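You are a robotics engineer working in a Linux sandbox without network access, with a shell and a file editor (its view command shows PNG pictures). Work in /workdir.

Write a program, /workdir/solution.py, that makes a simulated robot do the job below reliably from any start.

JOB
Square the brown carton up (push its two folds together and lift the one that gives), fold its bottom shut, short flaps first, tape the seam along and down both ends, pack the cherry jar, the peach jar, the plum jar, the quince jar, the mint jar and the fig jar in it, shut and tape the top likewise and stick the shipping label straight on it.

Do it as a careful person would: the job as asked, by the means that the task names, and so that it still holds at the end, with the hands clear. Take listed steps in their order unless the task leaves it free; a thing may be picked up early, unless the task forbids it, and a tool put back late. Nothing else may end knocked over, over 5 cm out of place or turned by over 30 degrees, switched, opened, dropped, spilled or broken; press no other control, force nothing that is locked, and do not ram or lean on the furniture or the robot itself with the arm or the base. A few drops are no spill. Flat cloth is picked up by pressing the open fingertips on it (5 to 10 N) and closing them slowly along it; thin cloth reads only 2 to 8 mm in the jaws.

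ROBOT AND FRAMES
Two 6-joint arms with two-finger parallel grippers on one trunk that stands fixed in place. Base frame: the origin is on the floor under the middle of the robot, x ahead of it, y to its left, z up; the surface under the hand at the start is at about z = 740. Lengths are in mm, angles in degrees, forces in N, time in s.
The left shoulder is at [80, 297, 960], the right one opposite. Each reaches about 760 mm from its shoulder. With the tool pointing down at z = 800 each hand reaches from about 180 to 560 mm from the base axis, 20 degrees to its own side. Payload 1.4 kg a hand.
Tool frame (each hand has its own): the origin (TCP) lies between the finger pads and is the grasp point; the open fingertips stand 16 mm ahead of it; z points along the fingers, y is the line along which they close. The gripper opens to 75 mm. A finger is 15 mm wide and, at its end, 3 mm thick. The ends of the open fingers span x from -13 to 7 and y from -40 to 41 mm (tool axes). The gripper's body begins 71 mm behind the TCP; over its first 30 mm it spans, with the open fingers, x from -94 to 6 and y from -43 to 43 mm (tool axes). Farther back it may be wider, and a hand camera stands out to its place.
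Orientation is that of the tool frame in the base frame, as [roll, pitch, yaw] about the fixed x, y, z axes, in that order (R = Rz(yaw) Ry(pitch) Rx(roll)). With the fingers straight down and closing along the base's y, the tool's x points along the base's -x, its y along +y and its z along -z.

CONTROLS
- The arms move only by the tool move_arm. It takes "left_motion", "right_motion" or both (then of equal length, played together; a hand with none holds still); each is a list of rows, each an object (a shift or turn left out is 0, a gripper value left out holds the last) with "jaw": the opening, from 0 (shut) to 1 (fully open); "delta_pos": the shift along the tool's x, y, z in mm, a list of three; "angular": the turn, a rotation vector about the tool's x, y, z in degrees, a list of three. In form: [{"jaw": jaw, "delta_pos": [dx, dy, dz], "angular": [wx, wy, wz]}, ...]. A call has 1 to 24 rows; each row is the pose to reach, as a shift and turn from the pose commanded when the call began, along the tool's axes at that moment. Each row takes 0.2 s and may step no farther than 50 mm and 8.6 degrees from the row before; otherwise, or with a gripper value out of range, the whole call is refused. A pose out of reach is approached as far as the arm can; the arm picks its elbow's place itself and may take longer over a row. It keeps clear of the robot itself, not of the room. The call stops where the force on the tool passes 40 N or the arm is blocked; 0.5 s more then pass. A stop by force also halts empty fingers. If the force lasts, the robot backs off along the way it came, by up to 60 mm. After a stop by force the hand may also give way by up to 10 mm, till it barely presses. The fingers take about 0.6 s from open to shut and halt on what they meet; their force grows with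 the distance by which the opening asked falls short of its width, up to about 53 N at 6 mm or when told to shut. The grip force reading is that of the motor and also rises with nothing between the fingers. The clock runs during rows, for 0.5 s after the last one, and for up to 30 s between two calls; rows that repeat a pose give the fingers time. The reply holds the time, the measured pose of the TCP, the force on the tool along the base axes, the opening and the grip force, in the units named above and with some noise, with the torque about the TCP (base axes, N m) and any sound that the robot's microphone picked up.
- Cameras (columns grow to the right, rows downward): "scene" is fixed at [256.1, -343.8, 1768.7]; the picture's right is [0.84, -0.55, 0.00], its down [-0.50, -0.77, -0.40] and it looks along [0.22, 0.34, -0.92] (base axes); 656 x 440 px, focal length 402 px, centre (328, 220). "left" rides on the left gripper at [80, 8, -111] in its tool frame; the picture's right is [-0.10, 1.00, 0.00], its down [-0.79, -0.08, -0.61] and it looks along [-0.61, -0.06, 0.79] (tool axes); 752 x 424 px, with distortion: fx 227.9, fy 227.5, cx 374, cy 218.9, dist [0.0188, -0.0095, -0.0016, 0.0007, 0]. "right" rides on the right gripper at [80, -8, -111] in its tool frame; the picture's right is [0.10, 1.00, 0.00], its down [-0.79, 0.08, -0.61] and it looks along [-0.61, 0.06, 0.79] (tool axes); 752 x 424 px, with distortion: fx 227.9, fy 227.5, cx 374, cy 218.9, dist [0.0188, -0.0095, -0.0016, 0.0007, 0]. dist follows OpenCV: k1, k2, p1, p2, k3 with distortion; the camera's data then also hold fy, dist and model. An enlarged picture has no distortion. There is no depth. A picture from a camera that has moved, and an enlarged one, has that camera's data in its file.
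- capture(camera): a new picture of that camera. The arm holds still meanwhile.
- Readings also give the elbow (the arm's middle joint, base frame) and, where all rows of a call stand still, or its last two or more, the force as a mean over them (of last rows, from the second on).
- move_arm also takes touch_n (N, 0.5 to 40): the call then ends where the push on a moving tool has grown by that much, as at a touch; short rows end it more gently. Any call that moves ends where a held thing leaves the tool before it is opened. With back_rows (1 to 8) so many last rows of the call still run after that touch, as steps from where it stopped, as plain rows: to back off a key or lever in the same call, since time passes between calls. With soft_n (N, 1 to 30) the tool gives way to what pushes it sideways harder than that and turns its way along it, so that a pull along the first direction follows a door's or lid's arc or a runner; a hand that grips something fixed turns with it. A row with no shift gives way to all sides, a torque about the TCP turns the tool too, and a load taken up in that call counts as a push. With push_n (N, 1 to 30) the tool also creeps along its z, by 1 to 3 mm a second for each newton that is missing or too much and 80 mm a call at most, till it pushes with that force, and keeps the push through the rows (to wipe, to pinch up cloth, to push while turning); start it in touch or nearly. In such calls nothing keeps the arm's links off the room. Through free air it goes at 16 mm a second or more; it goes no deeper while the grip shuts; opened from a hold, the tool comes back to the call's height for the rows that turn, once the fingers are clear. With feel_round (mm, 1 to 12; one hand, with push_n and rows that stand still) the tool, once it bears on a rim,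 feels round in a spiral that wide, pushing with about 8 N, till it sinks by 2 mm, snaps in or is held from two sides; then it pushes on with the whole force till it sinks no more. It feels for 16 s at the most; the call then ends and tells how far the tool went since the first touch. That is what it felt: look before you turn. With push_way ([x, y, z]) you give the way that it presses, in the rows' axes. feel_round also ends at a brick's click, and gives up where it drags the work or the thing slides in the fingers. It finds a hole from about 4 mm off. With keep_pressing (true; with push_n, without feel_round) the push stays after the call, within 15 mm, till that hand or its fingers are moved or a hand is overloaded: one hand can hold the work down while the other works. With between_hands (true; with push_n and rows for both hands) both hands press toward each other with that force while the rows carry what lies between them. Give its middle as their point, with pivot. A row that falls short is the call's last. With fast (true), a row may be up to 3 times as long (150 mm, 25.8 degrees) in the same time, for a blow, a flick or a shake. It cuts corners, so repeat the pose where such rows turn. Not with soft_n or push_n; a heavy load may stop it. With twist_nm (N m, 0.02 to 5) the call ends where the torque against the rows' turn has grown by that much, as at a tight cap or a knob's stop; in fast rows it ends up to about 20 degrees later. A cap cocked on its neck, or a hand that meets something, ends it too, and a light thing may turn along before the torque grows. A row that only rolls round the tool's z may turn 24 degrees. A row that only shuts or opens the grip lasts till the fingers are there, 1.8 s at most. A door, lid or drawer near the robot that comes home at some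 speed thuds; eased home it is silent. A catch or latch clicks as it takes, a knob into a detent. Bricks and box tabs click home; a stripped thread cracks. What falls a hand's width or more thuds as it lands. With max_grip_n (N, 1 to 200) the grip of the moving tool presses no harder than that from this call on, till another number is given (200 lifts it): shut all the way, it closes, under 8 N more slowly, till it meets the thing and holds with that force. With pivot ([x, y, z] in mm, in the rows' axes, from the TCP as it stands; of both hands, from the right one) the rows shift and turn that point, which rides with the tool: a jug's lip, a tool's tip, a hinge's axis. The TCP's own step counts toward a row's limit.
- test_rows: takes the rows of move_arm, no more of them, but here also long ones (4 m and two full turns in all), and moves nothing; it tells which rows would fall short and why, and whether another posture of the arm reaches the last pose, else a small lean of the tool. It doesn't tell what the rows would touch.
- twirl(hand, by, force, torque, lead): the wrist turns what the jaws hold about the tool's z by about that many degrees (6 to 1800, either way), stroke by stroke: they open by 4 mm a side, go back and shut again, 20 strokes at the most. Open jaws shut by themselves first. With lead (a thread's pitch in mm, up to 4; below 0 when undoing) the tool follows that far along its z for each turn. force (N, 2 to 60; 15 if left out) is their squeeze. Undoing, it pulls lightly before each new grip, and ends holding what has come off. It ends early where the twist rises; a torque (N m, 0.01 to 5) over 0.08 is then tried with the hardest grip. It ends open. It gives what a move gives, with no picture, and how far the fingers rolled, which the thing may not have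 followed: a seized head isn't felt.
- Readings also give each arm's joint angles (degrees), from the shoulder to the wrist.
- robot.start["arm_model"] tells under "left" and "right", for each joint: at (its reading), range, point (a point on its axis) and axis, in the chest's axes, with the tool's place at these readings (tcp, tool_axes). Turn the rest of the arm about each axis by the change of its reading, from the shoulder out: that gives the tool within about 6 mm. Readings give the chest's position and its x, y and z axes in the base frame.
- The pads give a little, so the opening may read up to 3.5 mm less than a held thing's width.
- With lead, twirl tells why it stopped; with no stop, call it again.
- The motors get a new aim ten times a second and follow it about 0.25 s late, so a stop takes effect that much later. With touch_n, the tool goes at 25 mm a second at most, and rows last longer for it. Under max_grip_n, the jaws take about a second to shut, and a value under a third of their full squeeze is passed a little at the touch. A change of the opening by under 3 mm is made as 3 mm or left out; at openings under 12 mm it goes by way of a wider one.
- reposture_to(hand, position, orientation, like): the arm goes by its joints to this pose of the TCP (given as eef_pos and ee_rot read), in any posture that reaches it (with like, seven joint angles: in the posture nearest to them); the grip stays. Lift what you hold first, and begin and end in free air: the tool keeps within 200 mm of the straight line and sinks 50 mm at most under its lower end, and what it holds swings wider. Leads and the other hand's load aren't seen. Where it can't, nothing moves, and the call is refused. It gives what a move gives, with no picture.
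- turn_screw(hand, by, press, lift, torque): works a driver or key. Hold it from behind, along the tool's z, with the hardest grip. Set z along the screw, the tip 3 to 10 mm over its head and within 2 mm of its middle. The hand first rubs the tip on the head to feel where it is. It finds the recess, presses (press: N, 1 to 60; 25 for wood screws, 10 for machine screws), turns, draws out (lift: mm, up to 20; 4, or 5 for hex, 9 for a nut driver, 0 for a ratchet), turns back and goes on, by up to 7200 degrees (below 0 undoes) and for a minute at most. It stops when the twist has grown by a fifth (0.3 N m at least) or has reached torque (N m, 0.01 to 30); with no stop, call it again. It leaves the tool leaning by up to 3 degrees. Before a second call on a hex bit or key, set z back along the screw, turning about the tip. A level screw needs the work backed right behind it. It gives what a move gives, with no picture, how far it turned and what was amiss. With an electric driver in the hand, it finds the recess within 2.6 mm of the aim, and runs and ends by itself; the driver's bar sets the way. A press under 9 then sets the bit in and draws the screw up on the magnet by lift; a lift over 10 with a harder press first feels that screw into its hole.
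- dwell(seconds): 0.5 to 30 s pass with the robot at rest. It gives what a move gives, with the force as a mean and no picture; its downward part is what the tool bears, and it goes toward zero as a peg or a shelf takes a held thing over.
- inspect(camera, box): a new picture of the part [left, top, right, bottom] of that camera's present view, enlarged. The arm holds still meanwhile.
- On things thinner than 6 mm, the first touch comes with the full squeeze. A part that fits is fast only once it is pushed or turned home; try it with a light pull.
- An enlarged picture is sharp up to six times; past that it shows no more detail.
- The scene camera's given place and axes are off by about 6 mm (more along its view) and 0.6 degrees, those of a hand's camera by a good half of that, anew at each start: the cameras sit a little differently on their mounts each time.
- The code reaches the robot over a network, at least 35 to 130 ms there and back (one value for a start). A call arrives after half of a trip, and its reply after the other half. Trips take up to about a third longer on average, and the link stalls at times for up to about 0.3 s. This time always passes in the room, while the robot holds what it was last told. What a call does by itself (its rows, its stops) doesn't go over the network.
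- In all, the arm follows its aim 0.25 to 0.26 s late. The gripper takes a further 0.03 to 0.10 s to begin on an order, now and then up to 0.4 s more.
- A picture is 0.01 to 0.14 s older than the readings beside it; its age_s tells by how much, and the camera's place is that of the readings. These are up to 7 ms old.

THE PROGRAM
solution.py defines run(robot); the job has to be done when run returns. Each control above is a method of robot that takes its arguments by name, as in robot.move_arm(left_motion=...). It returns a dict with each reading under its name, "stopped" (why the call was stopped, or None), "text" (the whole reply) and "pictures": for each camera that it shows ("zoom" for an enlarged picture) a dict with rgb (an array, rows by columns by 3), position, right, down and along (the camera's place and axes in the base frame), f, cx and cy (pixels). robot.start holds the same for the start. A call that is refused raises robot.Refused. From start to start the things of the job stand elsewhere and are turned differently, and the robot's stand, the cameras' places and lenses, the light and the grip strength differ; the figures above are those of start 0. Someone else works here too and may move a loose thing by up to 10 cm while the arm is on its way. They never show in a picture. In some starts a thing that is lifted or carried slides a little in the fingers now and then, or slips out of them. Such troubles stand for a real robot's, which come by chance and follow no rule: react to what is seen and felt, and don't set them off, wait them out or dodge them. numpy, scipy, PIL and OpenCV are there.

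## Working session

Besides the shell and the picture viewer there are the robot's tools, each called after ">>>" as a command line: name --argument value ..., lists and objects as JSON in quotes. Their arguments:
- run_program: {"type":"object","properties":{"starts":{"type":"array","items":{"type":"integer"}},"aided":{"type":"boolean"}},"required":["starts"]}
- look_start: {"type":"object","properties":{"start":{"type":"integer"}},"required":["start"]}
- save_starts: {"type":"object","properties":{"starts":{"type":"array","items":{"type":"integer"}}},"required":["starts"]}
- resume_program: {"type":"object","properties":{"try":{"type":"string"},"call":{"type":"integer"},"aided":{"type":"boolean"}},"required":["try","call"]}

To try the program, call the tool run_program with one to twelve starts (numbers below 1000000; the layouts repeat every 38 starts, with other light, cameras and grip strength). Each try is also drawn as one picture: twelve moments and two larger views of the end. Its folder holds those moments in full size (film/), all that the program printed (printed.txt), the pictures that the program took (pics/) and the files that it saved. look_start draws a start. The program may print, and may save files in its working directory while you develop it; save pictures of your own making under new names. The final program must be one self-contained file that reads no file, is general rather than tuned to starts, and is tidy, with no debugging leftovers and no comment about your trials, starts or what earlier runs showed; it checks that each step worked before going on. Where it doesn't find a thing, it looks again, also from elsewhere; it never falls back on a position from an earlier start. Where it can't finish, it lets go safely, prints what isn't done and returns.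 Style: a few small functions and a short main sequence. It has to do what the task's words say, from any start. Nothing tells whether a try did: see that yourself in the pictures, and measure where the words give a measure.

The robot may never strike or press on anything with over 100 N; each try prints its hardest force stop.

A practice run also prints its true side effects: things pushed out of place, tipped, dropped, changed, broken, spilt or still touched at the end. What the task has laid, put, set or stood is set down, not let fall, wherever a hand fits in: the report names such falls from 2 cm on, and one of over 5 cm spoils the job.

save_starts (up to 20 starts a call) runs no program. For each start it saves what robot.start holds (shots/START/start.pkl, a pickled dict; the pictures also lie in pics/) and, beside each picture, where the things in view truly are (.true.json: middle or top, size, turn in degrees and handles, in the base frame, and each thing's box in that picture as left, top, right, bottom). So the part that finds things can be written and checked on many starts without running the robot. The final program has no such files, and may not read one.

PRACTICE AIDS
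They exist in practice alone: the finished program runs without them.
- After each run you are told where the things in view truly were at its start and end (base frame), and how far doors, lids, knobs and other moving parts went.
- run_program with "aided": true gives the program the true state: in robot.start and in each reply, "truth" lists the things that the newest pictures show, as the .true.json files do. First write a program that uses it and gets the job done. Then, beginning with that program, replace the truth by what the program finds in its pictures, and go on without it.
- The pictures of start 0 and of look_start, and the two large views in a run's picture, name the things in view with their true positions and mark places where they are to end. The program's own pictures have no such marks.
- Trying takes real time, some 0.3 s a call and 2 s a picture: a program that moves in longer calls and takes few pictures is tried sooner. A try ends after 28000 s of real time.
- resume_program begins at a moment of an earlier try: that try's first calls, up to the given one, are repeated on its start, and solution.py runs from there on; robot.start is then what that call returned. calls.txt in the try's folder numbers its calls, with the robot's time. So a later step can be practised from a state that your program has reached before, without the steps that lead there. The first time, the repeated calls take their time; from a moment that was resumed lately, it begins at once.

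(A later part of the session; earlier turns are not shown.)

```bash
cd /workdir/src; cat geo.py arms.py
```

```text
"""Erects, packs, tapes and labels a carton. Millimetres, degrees and newtons; poses are 4 x 4 matrices in the base frame."""
from contextlib import suppress

import cv2
import numpy as np
from numpy.linalg import inv, norm
from scipy.linalg import block_diag
from scipy.ndimage import gaussian_filter1d
from scipy.optimize import linear_sum_assignment
from scipy.spatial.transform import Rotation

TABLE = 740.0
LEFT, RIGHT = SIDES = ('left', 'right')
SIGN = {LEFT: 1, RIGHT: -1}
X, Y, Z = np.eye(3)
DOWN = np.diag([-1.0, 1.0, -1.0])


class Trouble(Exception):
    """A step did not go as meant."""


# ---------------------------------------------------------------- geometry

def vec(*v):
    return np.array(v, float)


def unit(v):
    return np.asarray(v, float) / norm(v, axis=-1, keepdims=True)


def sincos(deg):
    return np.sin(np.radians(deg)), np.cos(np.radians(deg))


def bearing(v):
    return np.degrees(np.arctan2(v[1], v[0]))


def wrapped(deg, period=360):
    return (deg + period / 2) % period - period / 2


def turn(w):
    return cv2.Rodrigues(np.radians(np.asarray(w, float)))[0]


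def rot(axis, deg):
    return turn(unit(axis) * deg)


def rotvec(R):
    return np.degrees(Rotation.from_matrix(R).as_rotvec())


def frame(z, x):
    """Axes with the third along z and the first as near to x as can be."""
    z = unit(z)
    x = unit(x - np.dot(x, z) * z)
    return np.column_stack([x, np.cross(z, x), z])


def pose(p, R=np.eye(3)):
    T = np.eye(4)
    T[:3, :3], T[:3, 3] = R, p
    return T


def placed(x, y, yaw, z=TABLE):
    return pose((x, y, z), rot(Z, yaw))


def held(p, R, spot=(0, 0, 16)):
    """The pose with axes R that brings this spot of the tool (by default its tip) to p."""
    return pose(p - R @ vec(*spot), R)


def touching(p, R):
    """The pose with axes R in which the shut fingertips just touch a level face at p."""
    return raised(held(p, R), 3 * abs(R[2, 1]) + max(-7 * R[2, 0], 11 * R[2, 0]))


def at(T, p):
    return np.asarray(p, float) @ np.swapaxes(T[..., :3, :3], -1, -2) + (T[:3, 3] if T.ndim == 2 else T[..., None, :3, 3])


def raised(T, height):
    return pose(T[:3, 3] + height * Z, T[:3, :3])


def nudged(T, twist):
    return pose(T[:3, 3] + twist[:3], turn(twist[3:]) @ T[:3, :3])


def gap(A, B):
    """The shift and turn that take pose A to pose B."""
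    return np.r_[B[:3, 3] - A[:3, 3], rotvec(B[:3, :3] @ A[:3, :3].T)]


def between(A, B, share):
    return nudged(A, share * gap(A, B))


def grid(*axes):
    return np.stack(np.meshgrid(*axes, indexing='ij'), -1).reshape(-1, len(axes)).astype(float)


# ---------------------------------------------------------------- the arms' build

LIMITS = np.array([[-148, 148], [-88, 118], [2, 175], [-88, 88], [2, 178], [-118, 118]], float)
WRIST, LENS = vec(-44, 0, -166.3), vec(80, 0, -111)
STIFFNESS = vec(5.3, 4.6, 4.6, 0.29, 0.27, 0.18)
FRICTION = vec(0.06, 0.25, 0.15, 0.9, 0.85, 1.0)
BACKLASH = vec(0.16, 0.08, 0.05, 0.45, 0.43, 0.53)
# An arm's hidden faults: joint zeros, sag under gravity, mounting, link lengths, camera mount.
FAULT_MEAN = vec(0, 0, -.4, 0, .2, 0, .04, .07, .6, .35, *[0] * 5, -.5, -.8, 0, 0, 0, 1, 0, 0, 0)
FAULT_SPREAD = vec(.8, .8, 1, 2.2, 1.4, 2.8, .05, .12, .35, .3, 5, 4, 3, .3, .3, 1.6, 1.6, 1.5, 3.4, 2.6, 3.6, .35, .3, .3)


def chain(side, q):
    """Joint places, joint axes and the tool's pose at the six joint angles q."""
    s = SIGN[side]
    places = [vec(x, 300 * s, z) for x, z in ((60, 919), (80, 960), (80, 1224), (325, 1284), (325, 1210), (325, 1175))]
    T, P, A = np.eye(4), [], []
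    for p, a, deg in zip(places, (-s * Z, Y, Y, Y, s * X, s * Z), q - vec(0, 0, 90, 90, 90, 0)):
        P.append(at(T, p))
        A.append(T[:3, :3] @ a)
        T = T @ held(p, turn(a * deg), p)
    return np.array(P), np.array(A), T @ pose((281, 300 * s, 1043.7), DOWN)


def joints(side, T):
    """The joint angles that put the tool at T (one pose or many); the elbow's passes its end where T is too far."""
    s, R, upper, fore = SIGN[side], T[..., :3, :3], 264, np.hypot(245, 60)
    w = T[..., :3, 3] + R @ WRIST - (60, 300 * s, 960)
    swing = np.arctan2(w[..., 1], w[..., 0])
    c, n = np.cos(swing), np.sin(swing)
    z, x, w = [(c * v[..., 0] + n * v[..., 1], c * v[..., 1] - n * v[..., 0], v[..., 2]) for v in (R[..., 2], R[..., 0], w)]
    pitch, lean = np.arctan2(-z[0], -z[2]), np.arcsin(np.clip(z[1], -1, 1))
    c, n = np.cos(pitch), np.sin(pitch)
    out, up = w[0] + 74 * n - 20, w[2] + 74 * c
    stretch = (out ** 2 + up ** 2 - upper ** 2 - fore ** 2) / (2 * upper * fore)
    bend = np.arccos(np.clip(stretch, -1, 0.997))
    shoulder = np.arctan2(out, up) - np.arctan2(fore * np.sin(bend), upper + fore * np.cos(bend))
    elbow = bend + np.arctan2(60, 245)
    roll = np.arctan2(-np.sin(lean) * (n * x[0] + c * x[2]) - np.cos(lean) * x[1], n * x[2] - c * x[0])
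    wrist = wrapped(pitch - shoulder - elbow + np.pi, 2 * np.pi)
    return np.degrees(np.stack([-s * swing, shoulder, elbow - np.maximum(stretch - 0.997, 0), wrist, np.pi / 2 + s * lean, s * roll], -1))


def margin(side, T):
    """About how many degrees the arm has to spare at T, before a joint's end, full stretch or the trunk."""
    q = joints(side, T)
    ends = np.minimum(q - LIMITS[:, 0], LIMITS[:, 1] - q).min(-1)
    parts = at(T, [WRIST, LENS + (25, 0, 0)])
    trunk = np.maximum(parts[..., 0] - (185, 150), parts[..., 2] - (975, 945)).min(-1)
    return np.minimum(np.minimum(ends, (q[..., 2] - 28) / 1.5), trunk / 3)


def faults(side, q):
    """How each fault shifts and turns the tool (6 x 24); the first six are the joints' own turns."""
    P, A, T = chain(side, q)

    def spin(axis, centre):
        return np.r_[np.radians(np.cross(axis, T[:3, 3] - centre)), axis]

    def slide(axis):
        return np.r_[axis, 0, 0, 0]

    masses = [(1.45, (P[1] + P[2]) / 2), (1.0, (P[2] + P[3]) / 2), (0.45, 0.3 * P[3] + 0.7 * P[4]), (0.4, P[5]), (0.7, at(T, (-35, 0, -90)))]
    turns = [spin(a, c) for a, c in zip(A, P)]
    sags = [turns[j] * sum(A[j] @ np.cross(c - P[j], -0.00981 * m * Z) for m, c in masses[j - 1:]) for j in (1, 2, 3, 4)]
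    mounting = [slide(a) for a in (X, Y, Z)] + [spin(a, P[0]) for a in (X, Y)]
    lengths = [slide(unit(P[j + 1] - P[j])) for j in (1, 2, 3)]
    camera = [slide(a) for a in T[:3, :3].T] + [spin(a, at(T, LENS)) for a in T[:3, :3].T]
    return np.array(turns + sags + mounting + lengths + camera).T


def gaze(target, azimuth, dip, spin=0, distance=380):
    """The tool's pose from which its camera sees the target clear of the fingers, looking along azimuth and down by dip."""
    R = rot(Z, azimuth) @ rot(Y, dip - 90) @ DOWN @ rot(Z, spin)
    return held(target - distance * R[:, 2], R @ rot(Y, 15), LENS)


# ---------------------------------------------------------------- moving the arms

class Arm:
    """One arm: what it was last told, what it bears, and how its true pose differs from its readings."""

    def __init__(self, side, reply):
        self.side, self.fault, self.jaw, self.fingers = side, FAULT_MEAN, 75.0, pose((0, 1.8 * SIGN[side], -1))
        self.unload()
        self.read(reply)
        self.rebase()

    def unload(self):
        self.thing, self.grip, self.load = None, None, np.zeros((0, 3))
        self.spot, self.weight, self.centre = vec(0, 0, 12), 0.0, np.zeros(3)

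    def read(self, reply):
        s = self.side
        self.reading = pose(reply[s + '_eef_pos'], Rotation.from_euler('xyz', reply[s + '_ee_rot'], degrees=True).as_matrix())
        self.angles, self.width = np.delete(reply[s + '_joint angles'], 2), reply[s + '_grip_width']

    def rebase(self):
        self.told, self.q, self.drift, self.push = self.reading, self.angles, np.zeros(6), np.zeros(3)
        self.goal = self.true()

    def learn(self, fault):
        self.goal = nudged(self.goal, faults(self.side, self.angles)[:, :18] @ (fault - self.fault)[:18])
        self.fault = fault

    def lag(self):
        return joints(self.side, self.told) - self.angles

    def slack(self):
        return -BACKLASH * np.clip(self.lag() / FRICTION, -1, 1)

    def true(self):
        F = faults(self.side, self.angles)
        return nudged(self.reading, F[:, :18] @ self.fault[:18] + F[:, :6] @ self.slack()) @ self.fingers

    def behind(self):
        """How far the working spot of the tool falls short of its goal."""
        return at(self.goal, self.spot) - at(self.true(), self.spot)

    def give(self, q, spot):
        """Degrees that each joint gives way for a newton at this spot of the tool."""
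        P, A, T = chain(self.side, q)
        return np.cross(A, at(T, spot) - P) / 1000 / STIFFNESS[:, None]

    def sag(self, q):
        return self.weight * self.give(q, self.centre)[:, 2]

    def force(self):
        """The force with which the working spot pushes, from how far the joints give way."""
        doubt = FRICTION + 0.25
        return np.linalg.lstsq(self.give(self.angles, self.spot) / doubt[:, None], (self.lag() - self.sag(self.angles)) / doubt, rcond=None)[0]

    def order(self, T, push):
        """The pose to command so that the tool, coming along its path and pushing, truly gets to T."""
        q = self.q
        for _ in range(2):
            q = joints(self.side, nudged(T @ inv(self.fingers), -faults(self.side, q)[:, :18] @ self.fault[:18]))
        self.drift, self.q = np.clip(self.drift + (q - self.q) / 0.3, -1, 1), q
        q = q + 0.9 * self.drift * (FRICTION + BACKLASH) + self.give(q, self.spot) @ push + self.sag(q)
        return chain(self.side, np.clip(q, np.maximum(LIMITS[:, 0] + 0.5, (-180, -180, 18.2, -180, 0, -180)), LIMITS[:, 1] - 0.5))[2]


class Rig:
    """Both arms, driven by true poses."""

    def __init__(self, robot):
        self.robot = robot
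        self.arm = {s: Arm(s, robot.start) for s in SIDES}

    def call(self, name, **args):
        reply = getattr(self.robot, name)(**args)
        if 'left_eef_pos' in reply:
            for arm in self.arm.values():
                arm.read(reply)
        return reply

    def goal(self, side):
        return self.arm[side].goal

    def settle(self, side):
        """Makes the commanded pose known again after a stop."""
        T = self.arm[side].reading
        self.arm[side].rebase()
        try:
            self.call('reposture_to', hand=side, position=T[:3, 3].tolist(), orientation=Rotation.from_matrix(T[:3, :3]).as_euler('xyz', degrees=True).tolist())
        except self.robot.Refused:
            pass

    def rows(self, paths, pushes, step):
        """Cuts the hands' paths into rows; each holds the hands' goals and the poses to command for them."""
        legs = max(map(len, paths.values()))
        paths = {s: [self.goal(s)] + path + path[-1:] * (legs - len(path)) for s, path in paths.items()}

        def pieces(starts, ends, shift, swing):
            gaps = np.array([gap(starts[s], ends[s]) for s in paths])
            count = int(max(norm(gaps[:, :3], axis=1).max() / shift, norm(gaps[:, 3:], axis=1).max() / swing) - 1e-6) + 1
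            return [(k / count, {s: between(starts[s], ends[s], k / count) for s in paths}) for k in range(1, count + 1)]

        last, rows = {s: self.arm[s].told for s in paths}, []
        for leg in range(legs):
            for share, goals in pieces({s: p[leg] for s, p in paths.items()}, {s: p[leg + 1] for s, p in paths.items()}, step, np.clip(step / 5, 4, 7.5)):
                share = (leg + share) / legs
                orders = {s: self.arm[s].order(goals[s], (1 - share) * self.arm[s].push + share * pushes[s]) for s in paths}
                rows += [(goals, part) for _, part in pieces(last, orders, 49, 8.4)]
                last = orders
        return rows

    def move(self, paths, step=30.0, jaw=None, push=None, hold=0, **options):
        """Plays the hands' paths together, step mm a row, ending with these jaw openings and pushes."""
        paths = {s: [path] if isinstance(path, np.ndarray) else list(path) for s, path in paths.items()}
        pushes = {s: np.asarray((push or {}).get(s, self.arm[s].push), float) for s in paths}
        for s, width in (jaw or {}).items():
            self.arm[s].jaw = float(np.clip(width, 0, 75))
        rows = self.rows(paths, pushes, step)
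        rows += rows[-1:] * hold
        for first in range(0, len(rows), 24):
            part = rows[first:first + 24]
            motion = {s + '_motion': [{'jaw': self.arm[s].jaw / 75, 'delta_pos': D[:3, 3].tolist(), 'angular': rotvec(D[:3, :3]).tolist()}
                                      for D in (inv(self.arm[s].told) @ orders[s] for _, orders in part)] for s in paths}
            reply = self.call('move_arm', **motion, **options)
            for s in paths:
                self.arm[s].goal, self.arm[s].told, self.arm[s].push = part[-1][0][s], part[-1][1][s], pushes[s]
            self.check(reply)

    def check(self, reply):
        """A stop is a trouble, and so is a pose that a hand has stayed well short of."""
        short = [s for s in SIDES if f'{s} hand out of reach' in reply['text']]
        far = any(norm(self.arm[s].behind()) > 15 for s in short)
        for s in SIDES if reply['stopped'] else short:
            self.settle(s)
        if reply['stopped'] or far:
            raise Trouble(reply['stopped'] or 'a pose was out of reach')

    def go(self, side, *path, jaw=None, push=None, **options):
        self.move({side: path or [self.goal(side)]}, jaw=None if jaw is None else {side: jaw}, push=None if push is None else {side: push}, **options)

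    def press(self, paths, pushes, step=6):
        """Brings the tools into touch, and only then builds up their pushes."""
        self.move(paths, step)
        self.move({s: [self.goal(s)] * 3 for s in pushes}, push=pushes)

    def lift(self, height, *sides):
        """Takes the tools' pushes off, and only then lifts them."""
        self.move({s: [self.goal(s)] * 2 for s in sides}, push=dict.fromkeys(sides, 0 * Z))
        self.move({s: raised(self.goal(s), height) for s in sides}, step=15)

    def grip(self, side, width, **options):
        self.go(side, jaw=width, hold=3, **options)
        return self.arm[side].width


def sweep(side, A, B, count=None):
    """A way from A to B on which the joints turn evenly."""
    a, b = joints(side, A), joints(side, B)
    count = count or int(max(np.abs(b - a).max() / 6, norm(gap(A, B)[:3]) / 35, norm(gap(A, B)[3:]) / 6.5)) + 1
    return [chain(side, a + (b - a) * k / count)[2] for k in range(1, count)] + [B]
```

```bash
cd /workdir/src; cat square.py shift.py main.py dev.py x2.py w.py
```

```text
# ---------------------------------------------------------------- squaring the carton
# The flat carton's level frame has x along the tube and y toward the fold that lies on the table.

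HOOK_JAW, HOOK_BEND, HOOK_TIP = 22, 42, vec(7, 14, 16)


def flap_axes(bend):
    """The tool along the near long flap of the upper wall, when that is bent out this far."""
    return rot(Y, bend) @ rot(Z, 22) @ frame(X, -Y)


def on_flap(rise, bend=HOOK_BEND, radius=32):
    """The fingertips on that flap, this far from its crease, when the short walls have risen by this angle."""
    s, c = sincos(rise)
    return held(vec(-46, 75 - 150 * c, 150 * s - 0.9) - radius * rot(Y, bend) @ X, flap_axes(bend))


def under_flap(x, height):
    """The lower fingertip, with its lowest edge at this height above the table, at the middle of that flap."""
    return held((x, -75, height - 6.1), flap_axes(HOOK_BEND), HOOK_TIP)


def fold_stop(off=0, height=0):
    return touching((-65, 194 + off, height - 6.1), rot(X, -32) @ DOWN)


HOLD_DOWN = touching((0, 85, 4), rot(X, -25) @ rot(Y, -10) @ DOWN)


def skim(cell, F):
    """Feels for the table with the lower fingertip, and slides that just above it to under the flap. Returns the frame as felt."""
    arm, rise = cell.arm[RIGHT], 0
    arm.spot = HOOK_TIP
    cell.go(RIGHT, F @ under_flap(-140, 8), step=12)
    for height in range(0, -12, -3):
        cell.go(RIGHT, F @ under_flap(-140, height), step=3)
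        if arm.behind()[2] < -3:
            break
    F = raised(F, at(arm.true(), HOOK_TIP)[2] - TABLE)
    for x in (-142, -137, -132, -127, -123, -119, -115):
        cell.go(RIGHT, F @ under_flap(x, 2.5 + rise), step=3)
        rise += 0.7 * (arm.behind()[2] - rise)
    arm.unload()
    return F


def hook_flap(cell):
    """Holds the flat carton down with the left hand, while the right one gets under the upper flap's overhang, lifts it and pinches it."""
    F = bring(cell, [(LEFT, HOLD_DOWN), (RIGHT, under_flap(-145, 0)), (RIGHT, under_flap(-145, 40)), (RIGHT, on_flap(2))], enough=4)
    cell.travel(LEFT, raised(F @ HOLD_DOWN, 30), jaw=0)
    cell.travel(RIGHT, F @ under_flap(-140, 40), jaw=HOOK_JAW)
    confirm(cell)
    cell.press({LEFT: F @ HOLD_DOWN}, {LEFT: -12 * Z})
    G = skim(cell, F)
    cell.go(RIGHT, G @ under_flap(-115, 15), step=3)
    cell.go(RIGHT, *[G @ under_flap(-48 - 66 * c, 6.5 + 66 * s) for s, c in map(sincos, (12, 20, 28, 36, 44))], step=5)
    cell.go(RIGHT, G @ on_flap(2) @ pose((0, -HOOK_JAW / 2 + 2, 0)), step=6, hold=1)
    cell.go(RIGHT, G @ on_flap(2), jaw=0, step=3, hold=3)
    cell.lift(40, LEFT)
    if cell.arm[RIGHT].width < 1:
        raise Trouble('the flap is not in the fingers')
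    return G


def open_tube(cell, F):
    """Pushes the folds together and lifts the one that gives, on past square, so that the walls spring back to it."""
    carton = cell.room.carton
    needs = [(RIGHT, on_flap(rise)) for rise in (2, 45, 90, 120, 152)] + [(LEFT, fold_stop()), (LEFT, fold_stop(25, 40))]
    place, ease = carton_place(cell, needs, np.vstack([shell(carton), skin((-121, 180, 40), (121, 320, 150))]), F[2, 3], footing(carton))
    cell.travel(LEFT, REST[LEFT])
    path = frames(np.linspace(carton.state[:3], place, 5), F[2, 3])
    cell.go(RIGHT, *path @ on_flap(2), step=15, hold=2)
    F, carton.state[:3] = path[-1], place
    left = F[:3, 1]
    cell.travel(LEFT, F @ fold_stop(12, 30))
    cell.press({LEFT: [F @ fold_stop(8, 4), F @ fold_stop(0, 0)]}, {LEFT: -8 * Z})
    shifted = F @ pose(6 * Y)
    cell.go(RIGHT, shifted @ on_flap(2), push=6 * left, step=3)
    cell.go(RIGHT, *[shifted @ on_flap(rise) for rise in range(5, 31, 3)])
    cell.go(RIGHT, *[shifted @ on_flap(rise) for rise in range(35, 106, 5)], push=3 * left - 2 * Z)
    cell.go(RIGHT, shifted @ on_flap(110), push=1 * left - 6 * Z, step=5)
    cell.go(LEFT, F @ fold_stop(30, 10), F @ fold_stop(130, 110), push=0 * Z)
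    cell.go(LEFT, *sweep(LEFT, cell.goal(LEFT), REST[LEFT]), step=45)
    cell.go(RIGHT, *[shifted @ on_flap(rise) for rise in range(115, 151, 5)], push=-5 * Z, hold=3)
    cell.go(RIGHT, *[shifted @ on_flap(rise) for rise in range(145, 89, -5)], push=0 * Z)
    return shifted


def stand_up(cell, F):
    """Tips the open tube, still held by its flap, onto its far end where its short flaps can be folded."""
    carton, lying = cell.room.carton, F @ pose((0, 75, 72.4))
    points = corners((-121.3, -113.5, -78.5), (121.3, 113.5, 78.5))

    def grip(bend):
        return inv(lying) @ F @ on_flap(90, bend)

    upright = pose((0, 0, 0), rot(Z, 90) @ rot(Y, 90))
    needs = SHORT_NEEDS + [(RIGHT, upright @ grip(0)), (RIGHT, raised(upright @ grip(0), 70)), (RIGHT, pose(22 * Z, rot(Z, 90) @ rot(Y, 45)) @ grip(20))]
    start = vec(*lying[:2, 3], bearing(lying[:3, 0]) - 90)
    carton.state = vec(*start, 90, *[0] * 8)
    carton.axes = np.eye(3)
    place, ease = carton_place(cell, needs, shell(carton), level(carton)[2, 3], footing(carton))
    shares = np.linspace(0, 1, 13)[1:]
    path = [resting(placed(*start + share * (place - start)) @ pose((0, 0, 0), rot(Z, 90) @ rot(Y, 90 * share)), points) for share in shares]
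    cell.go(RIGHT, *[B @ grip(HOOK_BEND - 54 * share) for B, share in zip(path, shares)], path[-1] @ grip(0), step=15)
    carton.state[:3] = place
    cell.grip(RIGHT, 30)
    cell.go(RIGHT, raised(cell.goal(RIGHT), 70))


def square_up(cell):
    stand_up(cell, open_tube(cell, hook_flap(cell)))
    see_carton(cell)


# ---------------------------------------------------------------- moving the carton

OUT = np.array([-Y, X, Y, -X])
HUG_SPOT = vec(5, 0, 16)


def level(carton):
    """The level frame at the carton's middle that all work on it is given in."""
    return placed(*carton.state[:3], carton.pose()[2, 3])


def shell(carton):
    """Points on the carton in its level frame, and on the ground that it needs to turn on."""
    points = skin(*carton.bounds()) @ carton.axes.T
    return np.vstack([points, disc(0, 0, points[:, 2].min(), min(norm(points[:, :2], axis=1).max(), 135))])


def drags():
    """Holds with a fingertip of each hand pressed on the flat carton."""
    return [{side: pose((0, 0, 0), rot(Z, a)) @ touching((0, k * min(108 / (abs(sincos(a)[0]) + 0.01), 130), 5 - k), rot(X, -22 * k) @ rot(Y, -lean) @ DOWN)
             for side, k in SIGN.items()} for a in (-80, -60, -40, -20, 0, 20, 40) for lean in (5, 22)]


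def pinches(carton):
    """Holds on one of the long flaps that stand up."""
    return [{side: pose(76.7 * OUT[k] + 88 * Z, rot(Y, -lean) @ DOWN)} for k in (0, 2) if abs(carton.state[4 + k]) < 20 for side in SIDES for lean in (10, 25, 38)]


def hugs(carton, yaws=(0, 90)):
    """Holds between both hands' fingertips on the middle of two walls; the wrists stand back by the swings."""
    return [{side: pose((0, 0, 0), rot(Z, yaw)) @ held(k * (115.5 if yaw else 80.5) * Y, rot(Y, swing) @ frame(-0.72 * k * Y - 0.69 * Z, -X) @ rot(Y, -7), HUG_SPOT)
             for (side, k), swing in zip(SIGN.items(), swings)} for yaw in yaws for swings in ((-62, -40), (-55, -48), (-45, -58), (-35, -35), (-15, -15))]


def drag(cell, hold, path):
    for side, T in hold.items():
        cell.travel(side, raised(path[0] @ T, 30), jaw=0)
    confirm(cell)
    cell.press({side: path[0] @ T for side, T in hold.items()}, dict.fromkeys(hold, -7 * Z))
    cell.move({side: path[0] @ T for side, T in hold.items()}, push={side: 4 * unit((path[-1] @ T - path[0] @ T)[:3, 3] + 1e-6) - 7 * Z for side, T in hold.items()})
    cell.move({side: [F @ T for F in path] for side, T in hold.items()}, step=12, hold=2)
    cell.lift(40, *hold)


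def carry(cell, hold, path):
    (side, T), = hold.items()
    cell.travel(side, raised(path[0] @ T, 70), jaw=40)
    confirm(cell)
    cell.go(side, path[0] @ T, step=15)
    cell.grip(side, 0)
    cell.go(side, *[raised(F @ T, 3) for F in path], path[-1] @ T, step=15)
    cell.go(side, cell.arm[side].true())
    cell.grip(side, 30)
    cell.go(side, raised(cell.goal(side), 70))


def hug(cell, hold, path):
    outward = {side: unit(at(T, HUG_SPOT)) for side, T in hold.items()}

    def both(places, off=0, force=0, **options):
        cell.move({side: [F @ pose(off * outward[side]) @ T for F in places] for side, T in hold.items()},
                  push={side: -force * places[-1][:3, :3] @ outward[side] for side in hold}, **options)

    for side, T in hold.items():
        cell.travel(side, path[0] @ pose(35 * outward[side]) @ T, jaw=0)
        cell.arm[side].spot = HUG_SPOT
    confirm(cell)
    both(path[:1], 3, step=10)
    both(path[:1] * 4, force=15)
    both(path, force=15, step=15)
    both(path[-1:] * 4)
    both(path[-1:], 35, step=10)
    for arm in cell.arm.values():
        arm.unload()


def carton_place(cell, needs, body, z, feet, spots=None):
    """The best place near the carton's present one for these needs, and its ease."""
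    carton = cell.room.carton
    if spots is None:
        spots = grid(np.arange(270, 600, 15), np.arange(-200, 201, 20), np.arange(-112.5, 38, 7.5) + 60 * (carton.state[3] > 172))
    costs = norm(spots[:, :2] - carton.state[:2], axis=1) / 80 + np.abs(spots[:, 2] - carton.state[2]) / 30
    return cell.best_place(spots, z, needs, body, [carton], feet, costs)


def footing(carton):
    return 0.9 * corners(*carton.bounds()) @ carton.axes.T


def plan_shift(cell, holds, needs, body, then=()):
    """The hold that takes the carton to the best place for the needs and for these further moves: hold, path and ease."""
    carton, F, plans = cell.room.carton, level(cell.room.carton), []
    for hold in holds:
        first = min(cell.ease(side, np.array([F @ T, raised(F @ T, 50)]), [carton]).min() for side, T in hold.items())
        if first > 1:
            held_needs = [(side, move @ T) for side, T in hold.items() for move in (np.eye(4), pose(50 * Z), *then)]
            place, ease = carton_place(cell, needs + held_needs, body, F[2, 3], footing(carton))
            plans.append((min(ease, first + 6), hold, place))
    if not plans:
        raise Trouble('no hand can move the carton')
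    ease, hold, place = max(plans, key=lambda plan: plan[0])
    return hold, list(frames(np.linspace(carton.state[:3], place, 9), F[2, 3])), ease


def bring(cell, needs, body=np.zeros((0, 3)), enough=7):
    """Moves the carton until the hands' needs, and these points of what they carry, fit where it stands. Returns its level frame."""
    carton = cell.room.carton
    for tries_left in (3, 2, 1, 0):
        ease = carton_place(cell, needs, np.vstack([body, 0 * Z]), level(carton)[2, 3], footing(carton), carton.state[None, :3])[1]
        if ease > enough or not tries_left:
            break
        mover, holds = (drag, drags()) if carton.state[3] > 172 else (carry, pinches(carton)) if pinches(carton) else (hug, hugs(carton))
        hold, path, better = plan_shift(cell, holds, needs, np.vstack([body, shell(carton)]))
        if better < ease + 2 or better < 2 < ease:
            break
        mover(cell, hold, path)
        carton.state[:3] = *path[-1][:2, 3], bearing(path[-1][:3, 0])
        see_carton(cell)
    if ease < 0:
        raise Trouble('there is no room to work on the carton')
    return level(carton)


def resting(F, points):
    """The pose F, raised or lowered until the lowest of these points in it is on the table."""
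    return raised(F, TABLE - at(F, points)[:, 2].min())


def tip_over(cell):
    """Turns the carton a quarter turn away from the robot between both hands."""
    carton = cell.room.carton
    points, height = corners(*carton.bounds()) @ carton.axes.T, level(carton)[2, 3]

    def tumble(share):
        return raised(resting(pose((-50 * share, 0, 0), rot(Y, 90 * share)), points), 4 + 8 * np.sin(np.pi * share) - height)

    body = np.vstack([at(tumble(share), shell(carton)) for share in (0, 0.3, 0.6, 1)])
    hold, path, ease = plan_shift(cell, hugs(carton, (0,)), [], body, [tumble(0.5), tumble(1), raised(tumble(1), 30)])
    if ease < 0:
        raise Trouble('there is no room to turn the carton over')
    path = [path[0]] + [raised(F, 4) for F in path] + [path[-1] @ tumble(share) for share in np.linspace(0.05, 1, 20)] + [raised(path[-1] @ tumble(1), -4)]
    hug(cell, hold, path)
    carton.state[:3], carton.axes = (*path[-1][:2, 3], bearing(path[-1][:3, 1]) - 90), rot(Y, 90) @ carton.axes
    if carton.axes[2, 2] < -0.5:
        carton.axes, carton.state[3:] = np.eye(3), (180 - carton.state[3], *carton.state[[8, 11, 10, 9, 4, 7, 6, 5]])
    see_carton(cell)


def turn_over(cell):
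    while cell.room.carton.state[8] < 45:
        tip_over(cell)


# ---------------------------------------------------------------- the job

STEPS = [survey, clear_jars, park_gun, square_up, fold_bottom_shorts, fold_bottom_longs, tape_seam, turn_over,
         pack_jars, fold_top_shorts, fold_top_longs, tape_seam, return_gun, stick_label]


def back_off(cell, side):
    """Lets a hand's push go, and takes the hand out of the work."""
    arm = cell.arm[side]
    ways = [raised(arm.true() @ pose((0, 0, -back)), up) for back, up in ((10, 60), (40, 30), (50, 0), (0, 0))]
    with suppress(Trouble):
        cell.go(side, arm.true(), push=0 * Z, jaw=None if arm.thing or arm.width < 1 else arm.width + 20, hold=2)
        cell.go(side, max(ways, key=lambda T: min(margin(side, T), 2)), step=15)


def recover(cell):
    """Gets both hands clear and empty, and finds out where what they held now is."""
    lost = {side: arm.thing for side, arm in cell.arm.items() if arm.thing and abs(arm.width - arm.thing.width) > 8}
    for side in lost:
        T = cell.arm[side].true() @ inv(cell.arm[side].grip)
        cell.release(side, (*T[:2, 3], bearing(T[:3, 0])), 40)
    for side in SIDES:
        back_off(cell, side)
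    for side, arm in cell.arm.items():
        if side in lost:
            locate(cell, side, lost[side])
        elif isinstance(arm.thing, Jar):
            store_jar(cell, side)
        elif arm.thing:
            put(cell, side, arm.thing.state)
        arm.unload()
    see_carton(cell)


def attempt(cell, step, tries=4):
    """Does a step; after a trouble it clears up and tries again."""
    for k in range(tries):
        try:
            if k:
                recover(cell)
            return step(cell)
        except Trouble as trouble:
            print(f'{step.__name__}: {trouble}')
    raise Trouble(step.__name__)


def run(robot):
    cell = Cell(robot)
    for step in STEPS:
        attempt(cell, step)

# ======== dev wrapper
import pickle, base64, sys, traceback, types, zlib, io, time as _time
np.set_printoptions(precision=1, suppress=True, linewidth=220)
TRIES = 4; D = types.SimpleNamespace(n=0, now={}, scene=None, shots=0, cell=None)
def log(*a):
    t = ' '.join(str(x) for x in a)
    for _ in range(3): t = t.replace('. ', ' ').replace('.]', ']').replace('  ', ' ').replace('[ ', '[')
    with open('log.txt', 'a') as f: f.write(t + '\n')
def truth(): return {t['name'].replace('brown carton ', ''): t for t in D.now.get('truth', [])}
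_call = Rig.call
def _c(self, name, **a):
    D.n += 1
    r = _call(self, name, **a)
    D.now.update({k: v for k, v in r.items() if k != 'pictures'})
    if 'heard' in r.get('text', ''):
        h = r['text'][r['text'].index('heard'):].split('\n')[0]
        if 'rip' not in h or 'snap' in h: log(f'   [{D.n}] {h[:90]}')
    if r.get('stopped') or 'out of reach' in r.get('text', ''): log(f'   [{D.n}] STOP', (r['stopped'] or '')[:85], [l[:200] for l in r['text'].split('\n') if 'reach' in l])
    return r
Rig.call = _c
def show(tag='', sides=SIDES):
    out = f'   [{D.n}] {tag}'
    for s in sides:
        A = D.cell.arm[s]; T = A.true(); d = gap(A.goal, T); d[:3] = -A.behind()
        out += f' | {s[0]} {at(T, A.spot).round()} off {d[:3].round()} P{A.force().round()} w{A.width}'
    log(out)
def snap(name, P=None, r=230, cam='scene'):
    if P is None: p = D.cell.call('capture', camera=cam)['pictures'][cam]
    else:
        sc = D.scene; d = np.asarray(P, float) - sc['position']; z = d @ sc['along']
        u, v, h = sc['cx'] + sc['f'] * (d @ sc['right']) / z, sc['cy'] + sc['f'] * (d @ sc['down']) / z, r * sc['f'] / z
        p = D.cell.call('inspect', camera='scene', box=[int(x) for x in (max(0, u - 1.49 * h), max(0, v - h), min(655, u + 1.49 * h), min(439, v + h))])['pictures']['zoom']
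    cv2.imwrite(f'{name}.jpg', p['rgb'][:, :, ::-1])
NOM = {'left wall': (111.5,0,0), 'right wall': (-111.5,0,0), 'front wall': (0,-76.5,0), 'back wall': (0,76.5,0)}
for _w in list(NOM):
    for _e, _s in (('top', 1), ('bottom', -1)): NOM[_w.split()[0] + f' {_e} flap'] = NOM[_w][:2] + (_s * (42 if _w[0] in 'lr' else 46),)
def box(name):
    c = D.cell.room.carton; snap(name, vec(*c.state[:2], 830)); t = truth(); out = ''
    if 'brown carton' in t: t['front wall'] = t['brown carton']
    ks = [k for k in NOM if k in t]
    if len(ks) > 3 and c.state[3] < 172:
        a = np.array([NOM[k] for k in ks], float); b = np.array([t[k]['pivot' if 'flap' in k else 'centre'] for k in ks])
        Rm = Rotation.align_vectors(b - b.mean(0), a - a.mean(0))[0].as_matrix(); p = b.mean(0) - Rm @ a.mean(0)
        out = f'true {p.round()} az {wrapped(bearing(Rm[:, 1]) - 90 + 45, 180) - 45:.0f} up {Rm[2, 2]:.2f}'
    log(f'   [{D.n}] {name}', 'est', c.state[:8].round(), out, ' '.join(sorted(''.join(w[0] for w in k.split()) + ':%.0f' % v['now'] for k, v in t.items() if 'now' in v)))
_view = Cell.view
def _v(self, side):
    v = _view(self, side); D.views = (getattr(D, 'views', []) + [v])[-4:]; return v
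Cell.view = _v
def dump_views(name):
    for k, v in enumerate(getattr(D, 'views', [])):
        im = np.clip(v.rgb[:, :, ::-1] * np.where(v.clear, 1, .6)[..., None], 0, 255).astype(np.uint8)
        for t in D.cell.room.things():
            o = Outline(v, t, t.state, 7)
            if o.shown.any():
                u, z = v.project(o.points)
                for j in np.flatnonzero(o.shown & (z > 20)): cv2.circle(im, tuple(np.clip(u[j], -9, 2000).round().astype(int).tolist()), 1, (0, 255, 0) if o.rim[j] else (255, 255, 0), -1)
        cv2.imwrite(f'{name}{k}.jpg', im)
class _P(pickle.Pickler):
    def persistent_id(self, o):
        return o.__name__ if isinstance(o, type) and o.__name__ in globals() and globals()[o.__name__] is o and o.__module__ == Cell.__module__ else None
class _U(pickle.Unpickler):
    def persistent_load(self, n): return globals()[n]
def mark(k):
    f = io.BytesIO(); _P(f).dump(({a: b for a, b in D.cell.__dict__.items() if a != 'robot'}, D.scene, D.n)); open(f'mark{k}.pkl', 'wb').write(f.getvalue())
_best = Cell.best_place
def _b(self, spots, *a, **k):
    r = _best(self, spots, *a, **k); D.plans = getattr(D, 'plans', []) + [(len(spots) == 1, r)]; return r
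Cell.best_place = _b
def _wrap(name, before=None, after=None):
    f = globals()[name]
    def g(*a, **k):
        if before: before(*a, **k)
        r = f(*a, **k)
        if after: after(r, *a, **k)
        return r
    g.__name__ = name; globals()[name] = g
_wrap('plan_shift', after=lambda r, *a, **k: log('   shift', list(r[0]), 'to', r[1][-1][:2, 3].round(), round(bearing(r[1][-1][:3, 0])), 'ease %.0f' % r[2]))
_wrap('bring', after=lambda r, *a, **k: log('   at', D.cell.room.carton.state[:3].round(), 'ease %.0f' % [p for p in D.plans if p[0]][-1][1][1]))
_wrap('put', before=lambda cell, side, place: log('   put', cell.arm[side].thing.name, side[0], cell.arm[side].thing.state.round(), '->', np.round(place), 'w', cell.arm[side].width))
def _trouble(cell):
    e = sys.exc_info(); D.k = getattr(D, 'k', 0) + 1
    log('TROUBLE', D.k, str(e[1])[:50], ' < '.join(f'{f.name}:{f.lineno}' for f in traceback.extract_tb(e[2])[:0:-1] if f.name not in ('g', '_m', 'move', 'go', 'grip', 'press'))); show(); box(f'tr{D.k}'); dump_views(f'v{D.k}_')
    any(w in str(e[1]) for w in ('jar', 'gun', 'held', 'label')) and log('   truth', {k.split()[0 if 'jar' in k else -1]: np.round(v['centre']).tolist() for k, v in truth().items() if ('jar' in k or 'gun' in k or 'label' in k) and 'centre' in v})
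def print(*a): _trouble(D.cell) if sys.exc_info()[0] else log(*a)
def run(robot):
    cell = D.cell = Cell(robot); first = 0
    if STATE and robot.start['time_s'] > 1:
        sts = [(k, *_U(io.BytesIO(zlib.decompress(base64.b64decode(b)))).load()) for k, b in STATE.values()]
        first, st, D.scene, D.n = min(sts, key=lambda e: sum(norm(gap(e[1]['arm'][s].reading, cell.arm[s].reading)) for s in SIDES)); cell.__dict__.update(st)
    else: D.scene = {k: v for k, v in robot.start['pictures']['scene'].items() if k != 'rgb'}
    for k, step in list(enumerate(STEPS))[first:LAST + 1]:
        mark(k); t0 = _time.process_time(); log(f'== {k} {step.__name__} call {D.n} t {D.now.get("time_s", 0):.0f}')
        try:
            step = globals()[step.__name__]
            attempt(cell, step, TRIES)
        except Exception as e:
            log('FAILED', repr(e), ' < '.join(f'{f.name}:{f.lineno}' for f in traceback.extract_tb(sys.exc_info()[2])[:0:-1])); show(); box('fail'); mark(99); return
        if k > 2: box(f's{k}')
        if k == 0: r = cell.room; log('   c', r.carton.state[:3].round(), 'b', r.board and r.board.state.round(), 'g', r.gun.state.round(), 'l', r.label.state.round(), 'edge', round(400 - r.inland(vec(400, 0, 0))), [j.state[:2].round().tolist() for j in r.jars])
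    mark(LAST + 1); log(f'== {LAST + 1} end call {D.n} t {D.now.get("time_s", 0):.0f}')

_go = Rig.move
def _m(self, paths, *a, **k):
    _go(self, paths, *a, **k)
    names = [f.name for f in traceback.extract_stack()]
    w = [f for f in traceback.extract_stack() if f.name in WATCH]
    if w and 'travel' not in names and 'confirm' not in names:
        tag = f'{w[-1].name[:6]}:{w[-1].lineno}'
        if w[-1].name in SNAP:
            snap(f'm{D.n:04d}', vec(*self.room.carton.state[:2], 800)); t = truth()
            tag += ' ' + ' '.join(sorted(''.join(w[0] for w in k.split()) + ':%.0f' % v['now'] for k, v in t.items() if 'now' in v and 1.5 < v['now'] < 177 and abs(v['now'] - 2) > .5))
        show(tag, list(paths))
Rig.move = _m
WATCH = SNAP = ()
TRIES=1; WATCH=('skim','hook_flap','open_tube','stand_up','drag'); SNAP=WATCH[1:4]
```

```bash
cd /workdir/src; cat things.py plan.py
```

```text
# ---------------------------------------------------------------- the things

CARD, FLAP, LID = 3.5, 75.3, 61.0
BOX_SIDES = np.array([(0, 1, 3, 2), (4, 6, 7, 5), (0, 4, 5, 1), (2, 3, 7, 6), (0, 2, 6, 4), (1, 5, 7, 3)])
UNIT_BOX = grid((0, 1), (0, 1), (0, 1))


def disc(x, y, z, radius):
    s, c = sincos(np.arange(0, 360, 30))
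    return np.column_stack([x + 1.035 * radius * c, y + 1.035 * radius * s, z + 0 * s])


def corners(low, high):
    return vec(*low) + UNIT_BOX * (vec(*high) - low)


def skin(low, high):
    """Points on the edges of a cuboid."""
    spots = grid(*[np.linspace(0, 1, 5)] * 3)
    return vec(*low) + spots[(spots % 1 == 0).sum(1) > 1] * (vec(*high) - low)


def solid(low, high, radius=0, T=np.eye(4)):
    """A cuboid, or one widened sideways by a radius: its pose, half size and that radius."""
    return T @ pose((vec(*low) + high) / 2), (vec(*high) - low) / 2, radius


def distance(points, T, half, radius):
    d = np.abs(at(inv(T), points)) - half
    side = norm(np.maximum(d[..., :2], 0), axis=-1) + np.minimum(d[..., :2].max(-1), 0) - radius
    return np.hypot(np.maximum(side, 0), np.maximum(d[..., 2], 0)) + np.minimum(np.maximum(side, d[..., 2]), 0)


class Thing:
    """Something rigid on the table, known by its faces of one colour. Its state is x, y and yaw."""
    name = colour = shape = parts = None
    swing, fewest = 40, 25

    def __init__(self, state=(0, 0, 0)):
        self.state = vec(*state)

    def faces(self, state):
        return at(placed(*state), np.array([np.pad(face, ((0, 12 - len(face)), (0, 0)), 'edge') for face in self.shape], float))

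    def pose(self):
        return placed(*self.state)

    def solids(self):
        return [(self.pose() @ T, half, radius) for T, half, radius in self.parts]

    def outline(self):
        """Points on its skin, in its own axes."""
        rings = [at(T, corners(-half, half)[:, None] + disc(0, 0, 0, radius)) for T, half, radius in self.parts]
        return np.unique(np.concatenate(rings).reshape(-1, 3).round(), axis=0)

    def spread(self):
        return vec(7, 7, self.swing / 10)


class Jar(Thing):
    name, colour, moves = 'jar', 'white', 0
    weight, centre, width, opening = 1.5, (0, 0, 30), 49, 68
    shape, parts = [disc(0, 0, LID, 19.7)], [solid((0, 0, 0), (0, 0, LID), 25)]


class Hub(Thing):
    colour, swing, shape = 'red', 0, [disc(0, 0, 54, 37.4)]


class Gun(Thing):
    """The tape gun on its side: origin under the hub of the roll, x from the handle toward the roller."""
    name, colour, shape = 'tape gun', 'red', [*Hub.shape, *corners((-188, -37.3, 14.5), (-59.5, -16.7, 43))[BOX_SIDES]]
    weight, centre, width, opening = 4.5, (-2.5, -12, 29), 21.5, 55
    parts = [solid((0, 0, 0), (0, 0, 58), 52), solid((-188, -38, 10), (-50, -16, 43)), solid((40, -75, 0), (120, -20, 56))]


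class Label(Thing):
    """The label on its feeder: x runs from its free end along it."""
    name, colour, shape = 'label', 'white', corners((-57, -38, 74), (57, 38, 75))[BOX_SIDES[5:]]
    parts = [solid((-34, -60, 0), (86, 60, 75)), solid((-57, -38, 70), (-30, 38, 76))]


class Board(Thing):
    """The leaning sheet of instructions behind the work."""
    name, colour, shape = 'instruction sheet', 'white', [np.array([(0, 210, 0), (0, -210, 0), (135, -210, 265), (135, 210, 265)])]
    parts = [solid((0, -210, 0), (120, 210, 297), 0, pose((0, 0, 0), rot(Y, 27)))]


class Carton:
    """The carton. Its own axes: x along the seam, z along the tube. Walls and flaps count -y, +x, +y, -x.

    Its state is x, y, yaw, the walls' corner angle, and how far the four flaps at +z and the four at -z are bent in.
    """
    name, colour, swing, fewest = 'carton', 'card', 40, 40
    LYING = np.column_stack([Y, Z, X])

    def __init__(self, state=(0, 0, 0, 178, *[0] * 8)):
        self.state, self.axes = vec(*state), self.LYING

    def slabs(self, state):
        """The corners of the twelve panels in the carton's own axes."""
        s, c = sincos(state[3])
        slant, slabs = 75 * vec(c, s, 0), []
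        folds = [-110 * X - slant, 110 * X - slant, 110 * X + slant, -110 * X + slant]
        for k, (a, b) in enumerate(zip(folds, folds[1:] + folds[:1])):
            along = unit(b - a)
            hinge, inset, out = (42, 2.8 * along, np.cross(along, Z)) if k % 2 else (46, 2 * along, np.cross(along, Z))
            slabs.append((a - hinge * Z, b - a, 2 * hinge * Z, CARD * out))
            for end, bend, first, last in ((1, state[4 + k], a + inset, b - inset), (-1, state[8 + k], b - inset, a + inset)):
                s, c = sincos(bend)
                thickness = CARD * (c * out + end * s * Z)
                slabs.append((first + end * hinge * Z + (CARD * out - thickness) / 2, last - first, FLAP * (end * c * Z - s * out), thickness))
        slabs = np.array(slabs)
        return slabs[:, :1] + UNIT_BOX @ slabs[:, 1:]

    def pose(self, state=None):
        """Where the carton's own axes lie as it rests on the table."""
        state = self.state if state is None else state
        return placed(*state[:3], TABLE - (self.slabs(state) @ self.axes[2]).min()) @ pose((0, 0, 0), self.axes)

    def faces(self, state):
        slabs = self.slabs(state)[slice(3, 9) if self.state[3] > 172 else slice(12)]
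        return at(self.pose(state), slabs[:, BOX_SIDES].reshape(-1, 4, 3))

    def bounds(self):
        points = self.slabs(self.state).reshape(-1, 3)
        return points.min(0), points.max(0)

    def solids(self):
        return [solid(*self.bounds(), 0, self.pose())]

    def spread(self):
        """How well its state is known before a fit; flaps that it rests on or that lie flat are taken as they are."""
        return vec(6, 6, 3, *[0] * 9) if self.state[3] > 172 else vec(6, 6, 3, 3, *[5] * 4, *[0] * 4)


# ---------------------------------------------------------------- keeping clear

def hand_points(width):
    """Points on the skin of a hand with its jaws this wide open, in tool axes: 24 on the fingers, then the rest."""
    finger = np.vstack([np.linspace(FINGER[k], FINGER[k + 4], 3) for k in (1, 3, 5, 7)]) + (0, width / 2, 0)
    return np.vstack([finger, finger * (1, -1, 1), grid((-94, -60, -27, 7), (-44, 0, 44), (-68, -90)), grid((-75, -13), (-32, 32), (-125, -160, -195)), CAMERA])


def forearm(side, T):
    """Points along the middle of the forearm, from the elbow to the wrist."""
    q = joints(side, T)[..., None]
    (s, c), upper, fore = sincos(-SIGN[side] * q[..., 0, :]), sincos(q[..., 1, :]), sincos(q[..., 1, :] + q[..., 2, :] - 13.8)
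    out, up = [264 * a + b * np.linspace(0, 252, 6) for a, b in zip(upper, fore)]
    return np.stack([60 + c * (20 + out), 300 * SIGN[side] + s * (20 + out), 960 + up], -1)


def limb(side, T, width, load=np.zeros((0, 3))):
    """Hand, load and forearm as balls: their centres and radii."""
    hand = at(T, np.vstack([hand_points(width), load]))
    return np.concatenate([hand, forearm(side, T)], -2), np.r_[np.zeros(hand.shape[-2]), [42] * 6]


def apart(one, other):
    """The gap between two limbs."""
    return (norm(one[0][..., None, :] - other[0][..., None, :, :], axis=-1) - one[1][:, None] - other[1]).min((-1, -2))


def merit(ease, enough):
    """Ease counts for nothing past enough, and much where it is scant."""
    return np.minimum(ease, enough) + 8 * np.minimum(ease - 4, 0)


def frames(spots, z=TABLE):
    """The poses of these rows of x, y and yaw."""
    return moves_about(np.zeros(3), spots * (1, 1, 0) + z * Z, spots * Z)


def mirrored(side, target, azimuth, dip, spin, distance):
    """A gaze that is given for the left hand, for either hand."""
    k = SIGN[side]
    return gaze(vec(*target) * (1, k, 1), k * azimuth, dip, k * spin, distance)


REST = {side: mirrored(side, (440, 20, 790), -55, 40, 15, 520) for side in SIDES}
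OTHER = {LEFT: RIGHT, RIGHT: LEFT}


class Cell(Rig):
    """The robot in its room."""

    def __init__(self, robot):
        super().__init__(robot)
        self.room = Room()

    def view(self, side):
        return View(self.arm[side], self.arm[OTHER[side]], self.call('capture', camera=side)['pictures'][side])

    def load(self, side, thing, grip):
        """Notes that the hand holds the thing, with the tool at grip in the thing's frame."""
        arm = self.arm[side]
        arm.thing, arm.grip, arm.load = thing, grip, at(inv(grip), thing.outline())
        arm.weight, arm.centre = thing.weight, at(inv(grip), thing.centre)
        self.room.lifted.append(thing)

    def release(self, side, place, opening):
        """Lets go of what the hand holds, which now stands at this x, y and yaw."""
        arm = self.arm[side]
        arm.thing.state = vec(*place)
        self.room.lifted.remove(arm.thing)
        arm.unload()
        self.grip(side, opening)

    def ease(self, side, poses, but=(), width=0):
        """About how many degrees or double millimetres the arm has to spare at each pose, before its limits, the table or a thing."""
        centres, radii = limb(side, poses, width)
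        return np.minimum(margin(side, poses), np.minimum(self.room.clearance(centres, but, radii), centres[..., 24:, 2].min(-1) - TABLE + 6) / 2)

    def easiest(self, side, options, but=(), width=0, costs=0, enough=15):
        """The index and ease of the best of these options, each of which is some poses that are all needed."""
        eases = self.ease(side, np.array(options), but, width).min(1)
        best = (merit(eases, enough) - costs).argmax()
        return best, eases[best]

    def freedom(self, side, poses, width):
        """How far the arm and its load keep from the table, the things and the other arm at each pose."""
        other = self.arm[OTHER[side]]
        centres, radii = own = limb(side, poses, width, self.arm[side].load)
        gaps = self.room.clearance(centres, (), radii), centres[..., 2].min(-1) - TABLE, apart(own, limb(other.side, other.goal, other.jaw, other.load)) - 25
        return np.min(gaps, 0)

    def travel(self, side, T, jaw=None):
        """Takes the hand to T through free air."""
        A, width = self.goal(side), max(self.arm[side].jaw, jaw or 0)
        if norm(gap(A, T)) < 0.1 and jaw in (None, self.arm[side].jaw):
            return
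        exits, entries = [[[]] + [[B] for B in (raised(E, 40), raised(E, 90), raised(E, 160), E @ pose((0, 0, -70)), sweep(side, E, REST[side], 2)[0])
                                  if margin(side, B) > 3] for E in (A, T)]

        def rated(stops):
            path = np.array([P for a, b in zip([A] + stops, stops + [T]) for P in sweep(side, a, b)])
            room = np.minimum(self.freedom(side, path, width), 6 * margin(side, path) + 10)
            return (np.maximum(28 - room, 0) ** 2).sum() / 20 + len(path), room, path

        ways = [rated([])]
        if ways[0][1].min() < 28:
            ways += [rated(first + middle + last) for first in exits for last in entries for middle in ([], [REST[side]])]
        _, room, path = min(ways, key=lambda way: way[0])
        if room.min() < min(0, room[0], room[-1]) - 3:
            raise Trouble(f'the {side} hand has no free way')
        self.go(side, *path, jaw=jaw, push=(0, 0, 0), step=45)

    def rest(self, *sides):
        for side in sides or SIDES:
            self.travel(side, REST[side], jaw=None if self.arm[side].thing else 0)

    def look(self, side, target, distance=330):
        """A view of the target from the nearest good place."""
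        azimuth = bearing(target - (60, 300 * SIGN[side], 0))
        ways = grid((-30, 0, 30), (70, 60, 50, 40), (-40, 0, 40), (0, 80))
        options = [[gaze(target, azimuth + aside, dip, spin, distance + more)] for aside, dip, spin, more in ways]
        self.travel(side, options[self.easiest(side, options, costs=np.abs(ways - (0, 70, 0, 0)) @ (0.02, 0.2, 0.02, 0.05))[0]][0])
        return self.view(side)

    def best_place(self, spots, z, needs, body, but, feet, costs=0, width=0, enough=18):
        """Of these places for a thing, the one at which the hands' needs (side, pose in the thing's frame) and its body fit best, and how well."""
        places = frames(spots, z)
        scores = np.min([margin(side, places @ T) for side, T in needs] + [self.room.inland(at(places, feet)).min(1) / 2], 0)
        costs = costs + 0 * scores
        rank = merit(scores, enough) - costs
        best = (-np.inf, None, None)
        for part in np.array_split(np.argsort(-rank), len(rank) // 200 + 1):
            if rank[part[0]] <= best[0]:
                break
            eases = np.min([scores[part], self.room.clearance(at(places[part], body), but) / 2] + [self.ease(side, places[part] @ T, but, width) for side, T in needs], 0)
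            merits = merit(eases, enough) - costs[part]
            best = max(best, (merits.max(), spots[part[merits.argmax()]], eases[merits.argmax()]), key=lambda entry: entry[0])
        return best[1:]
```

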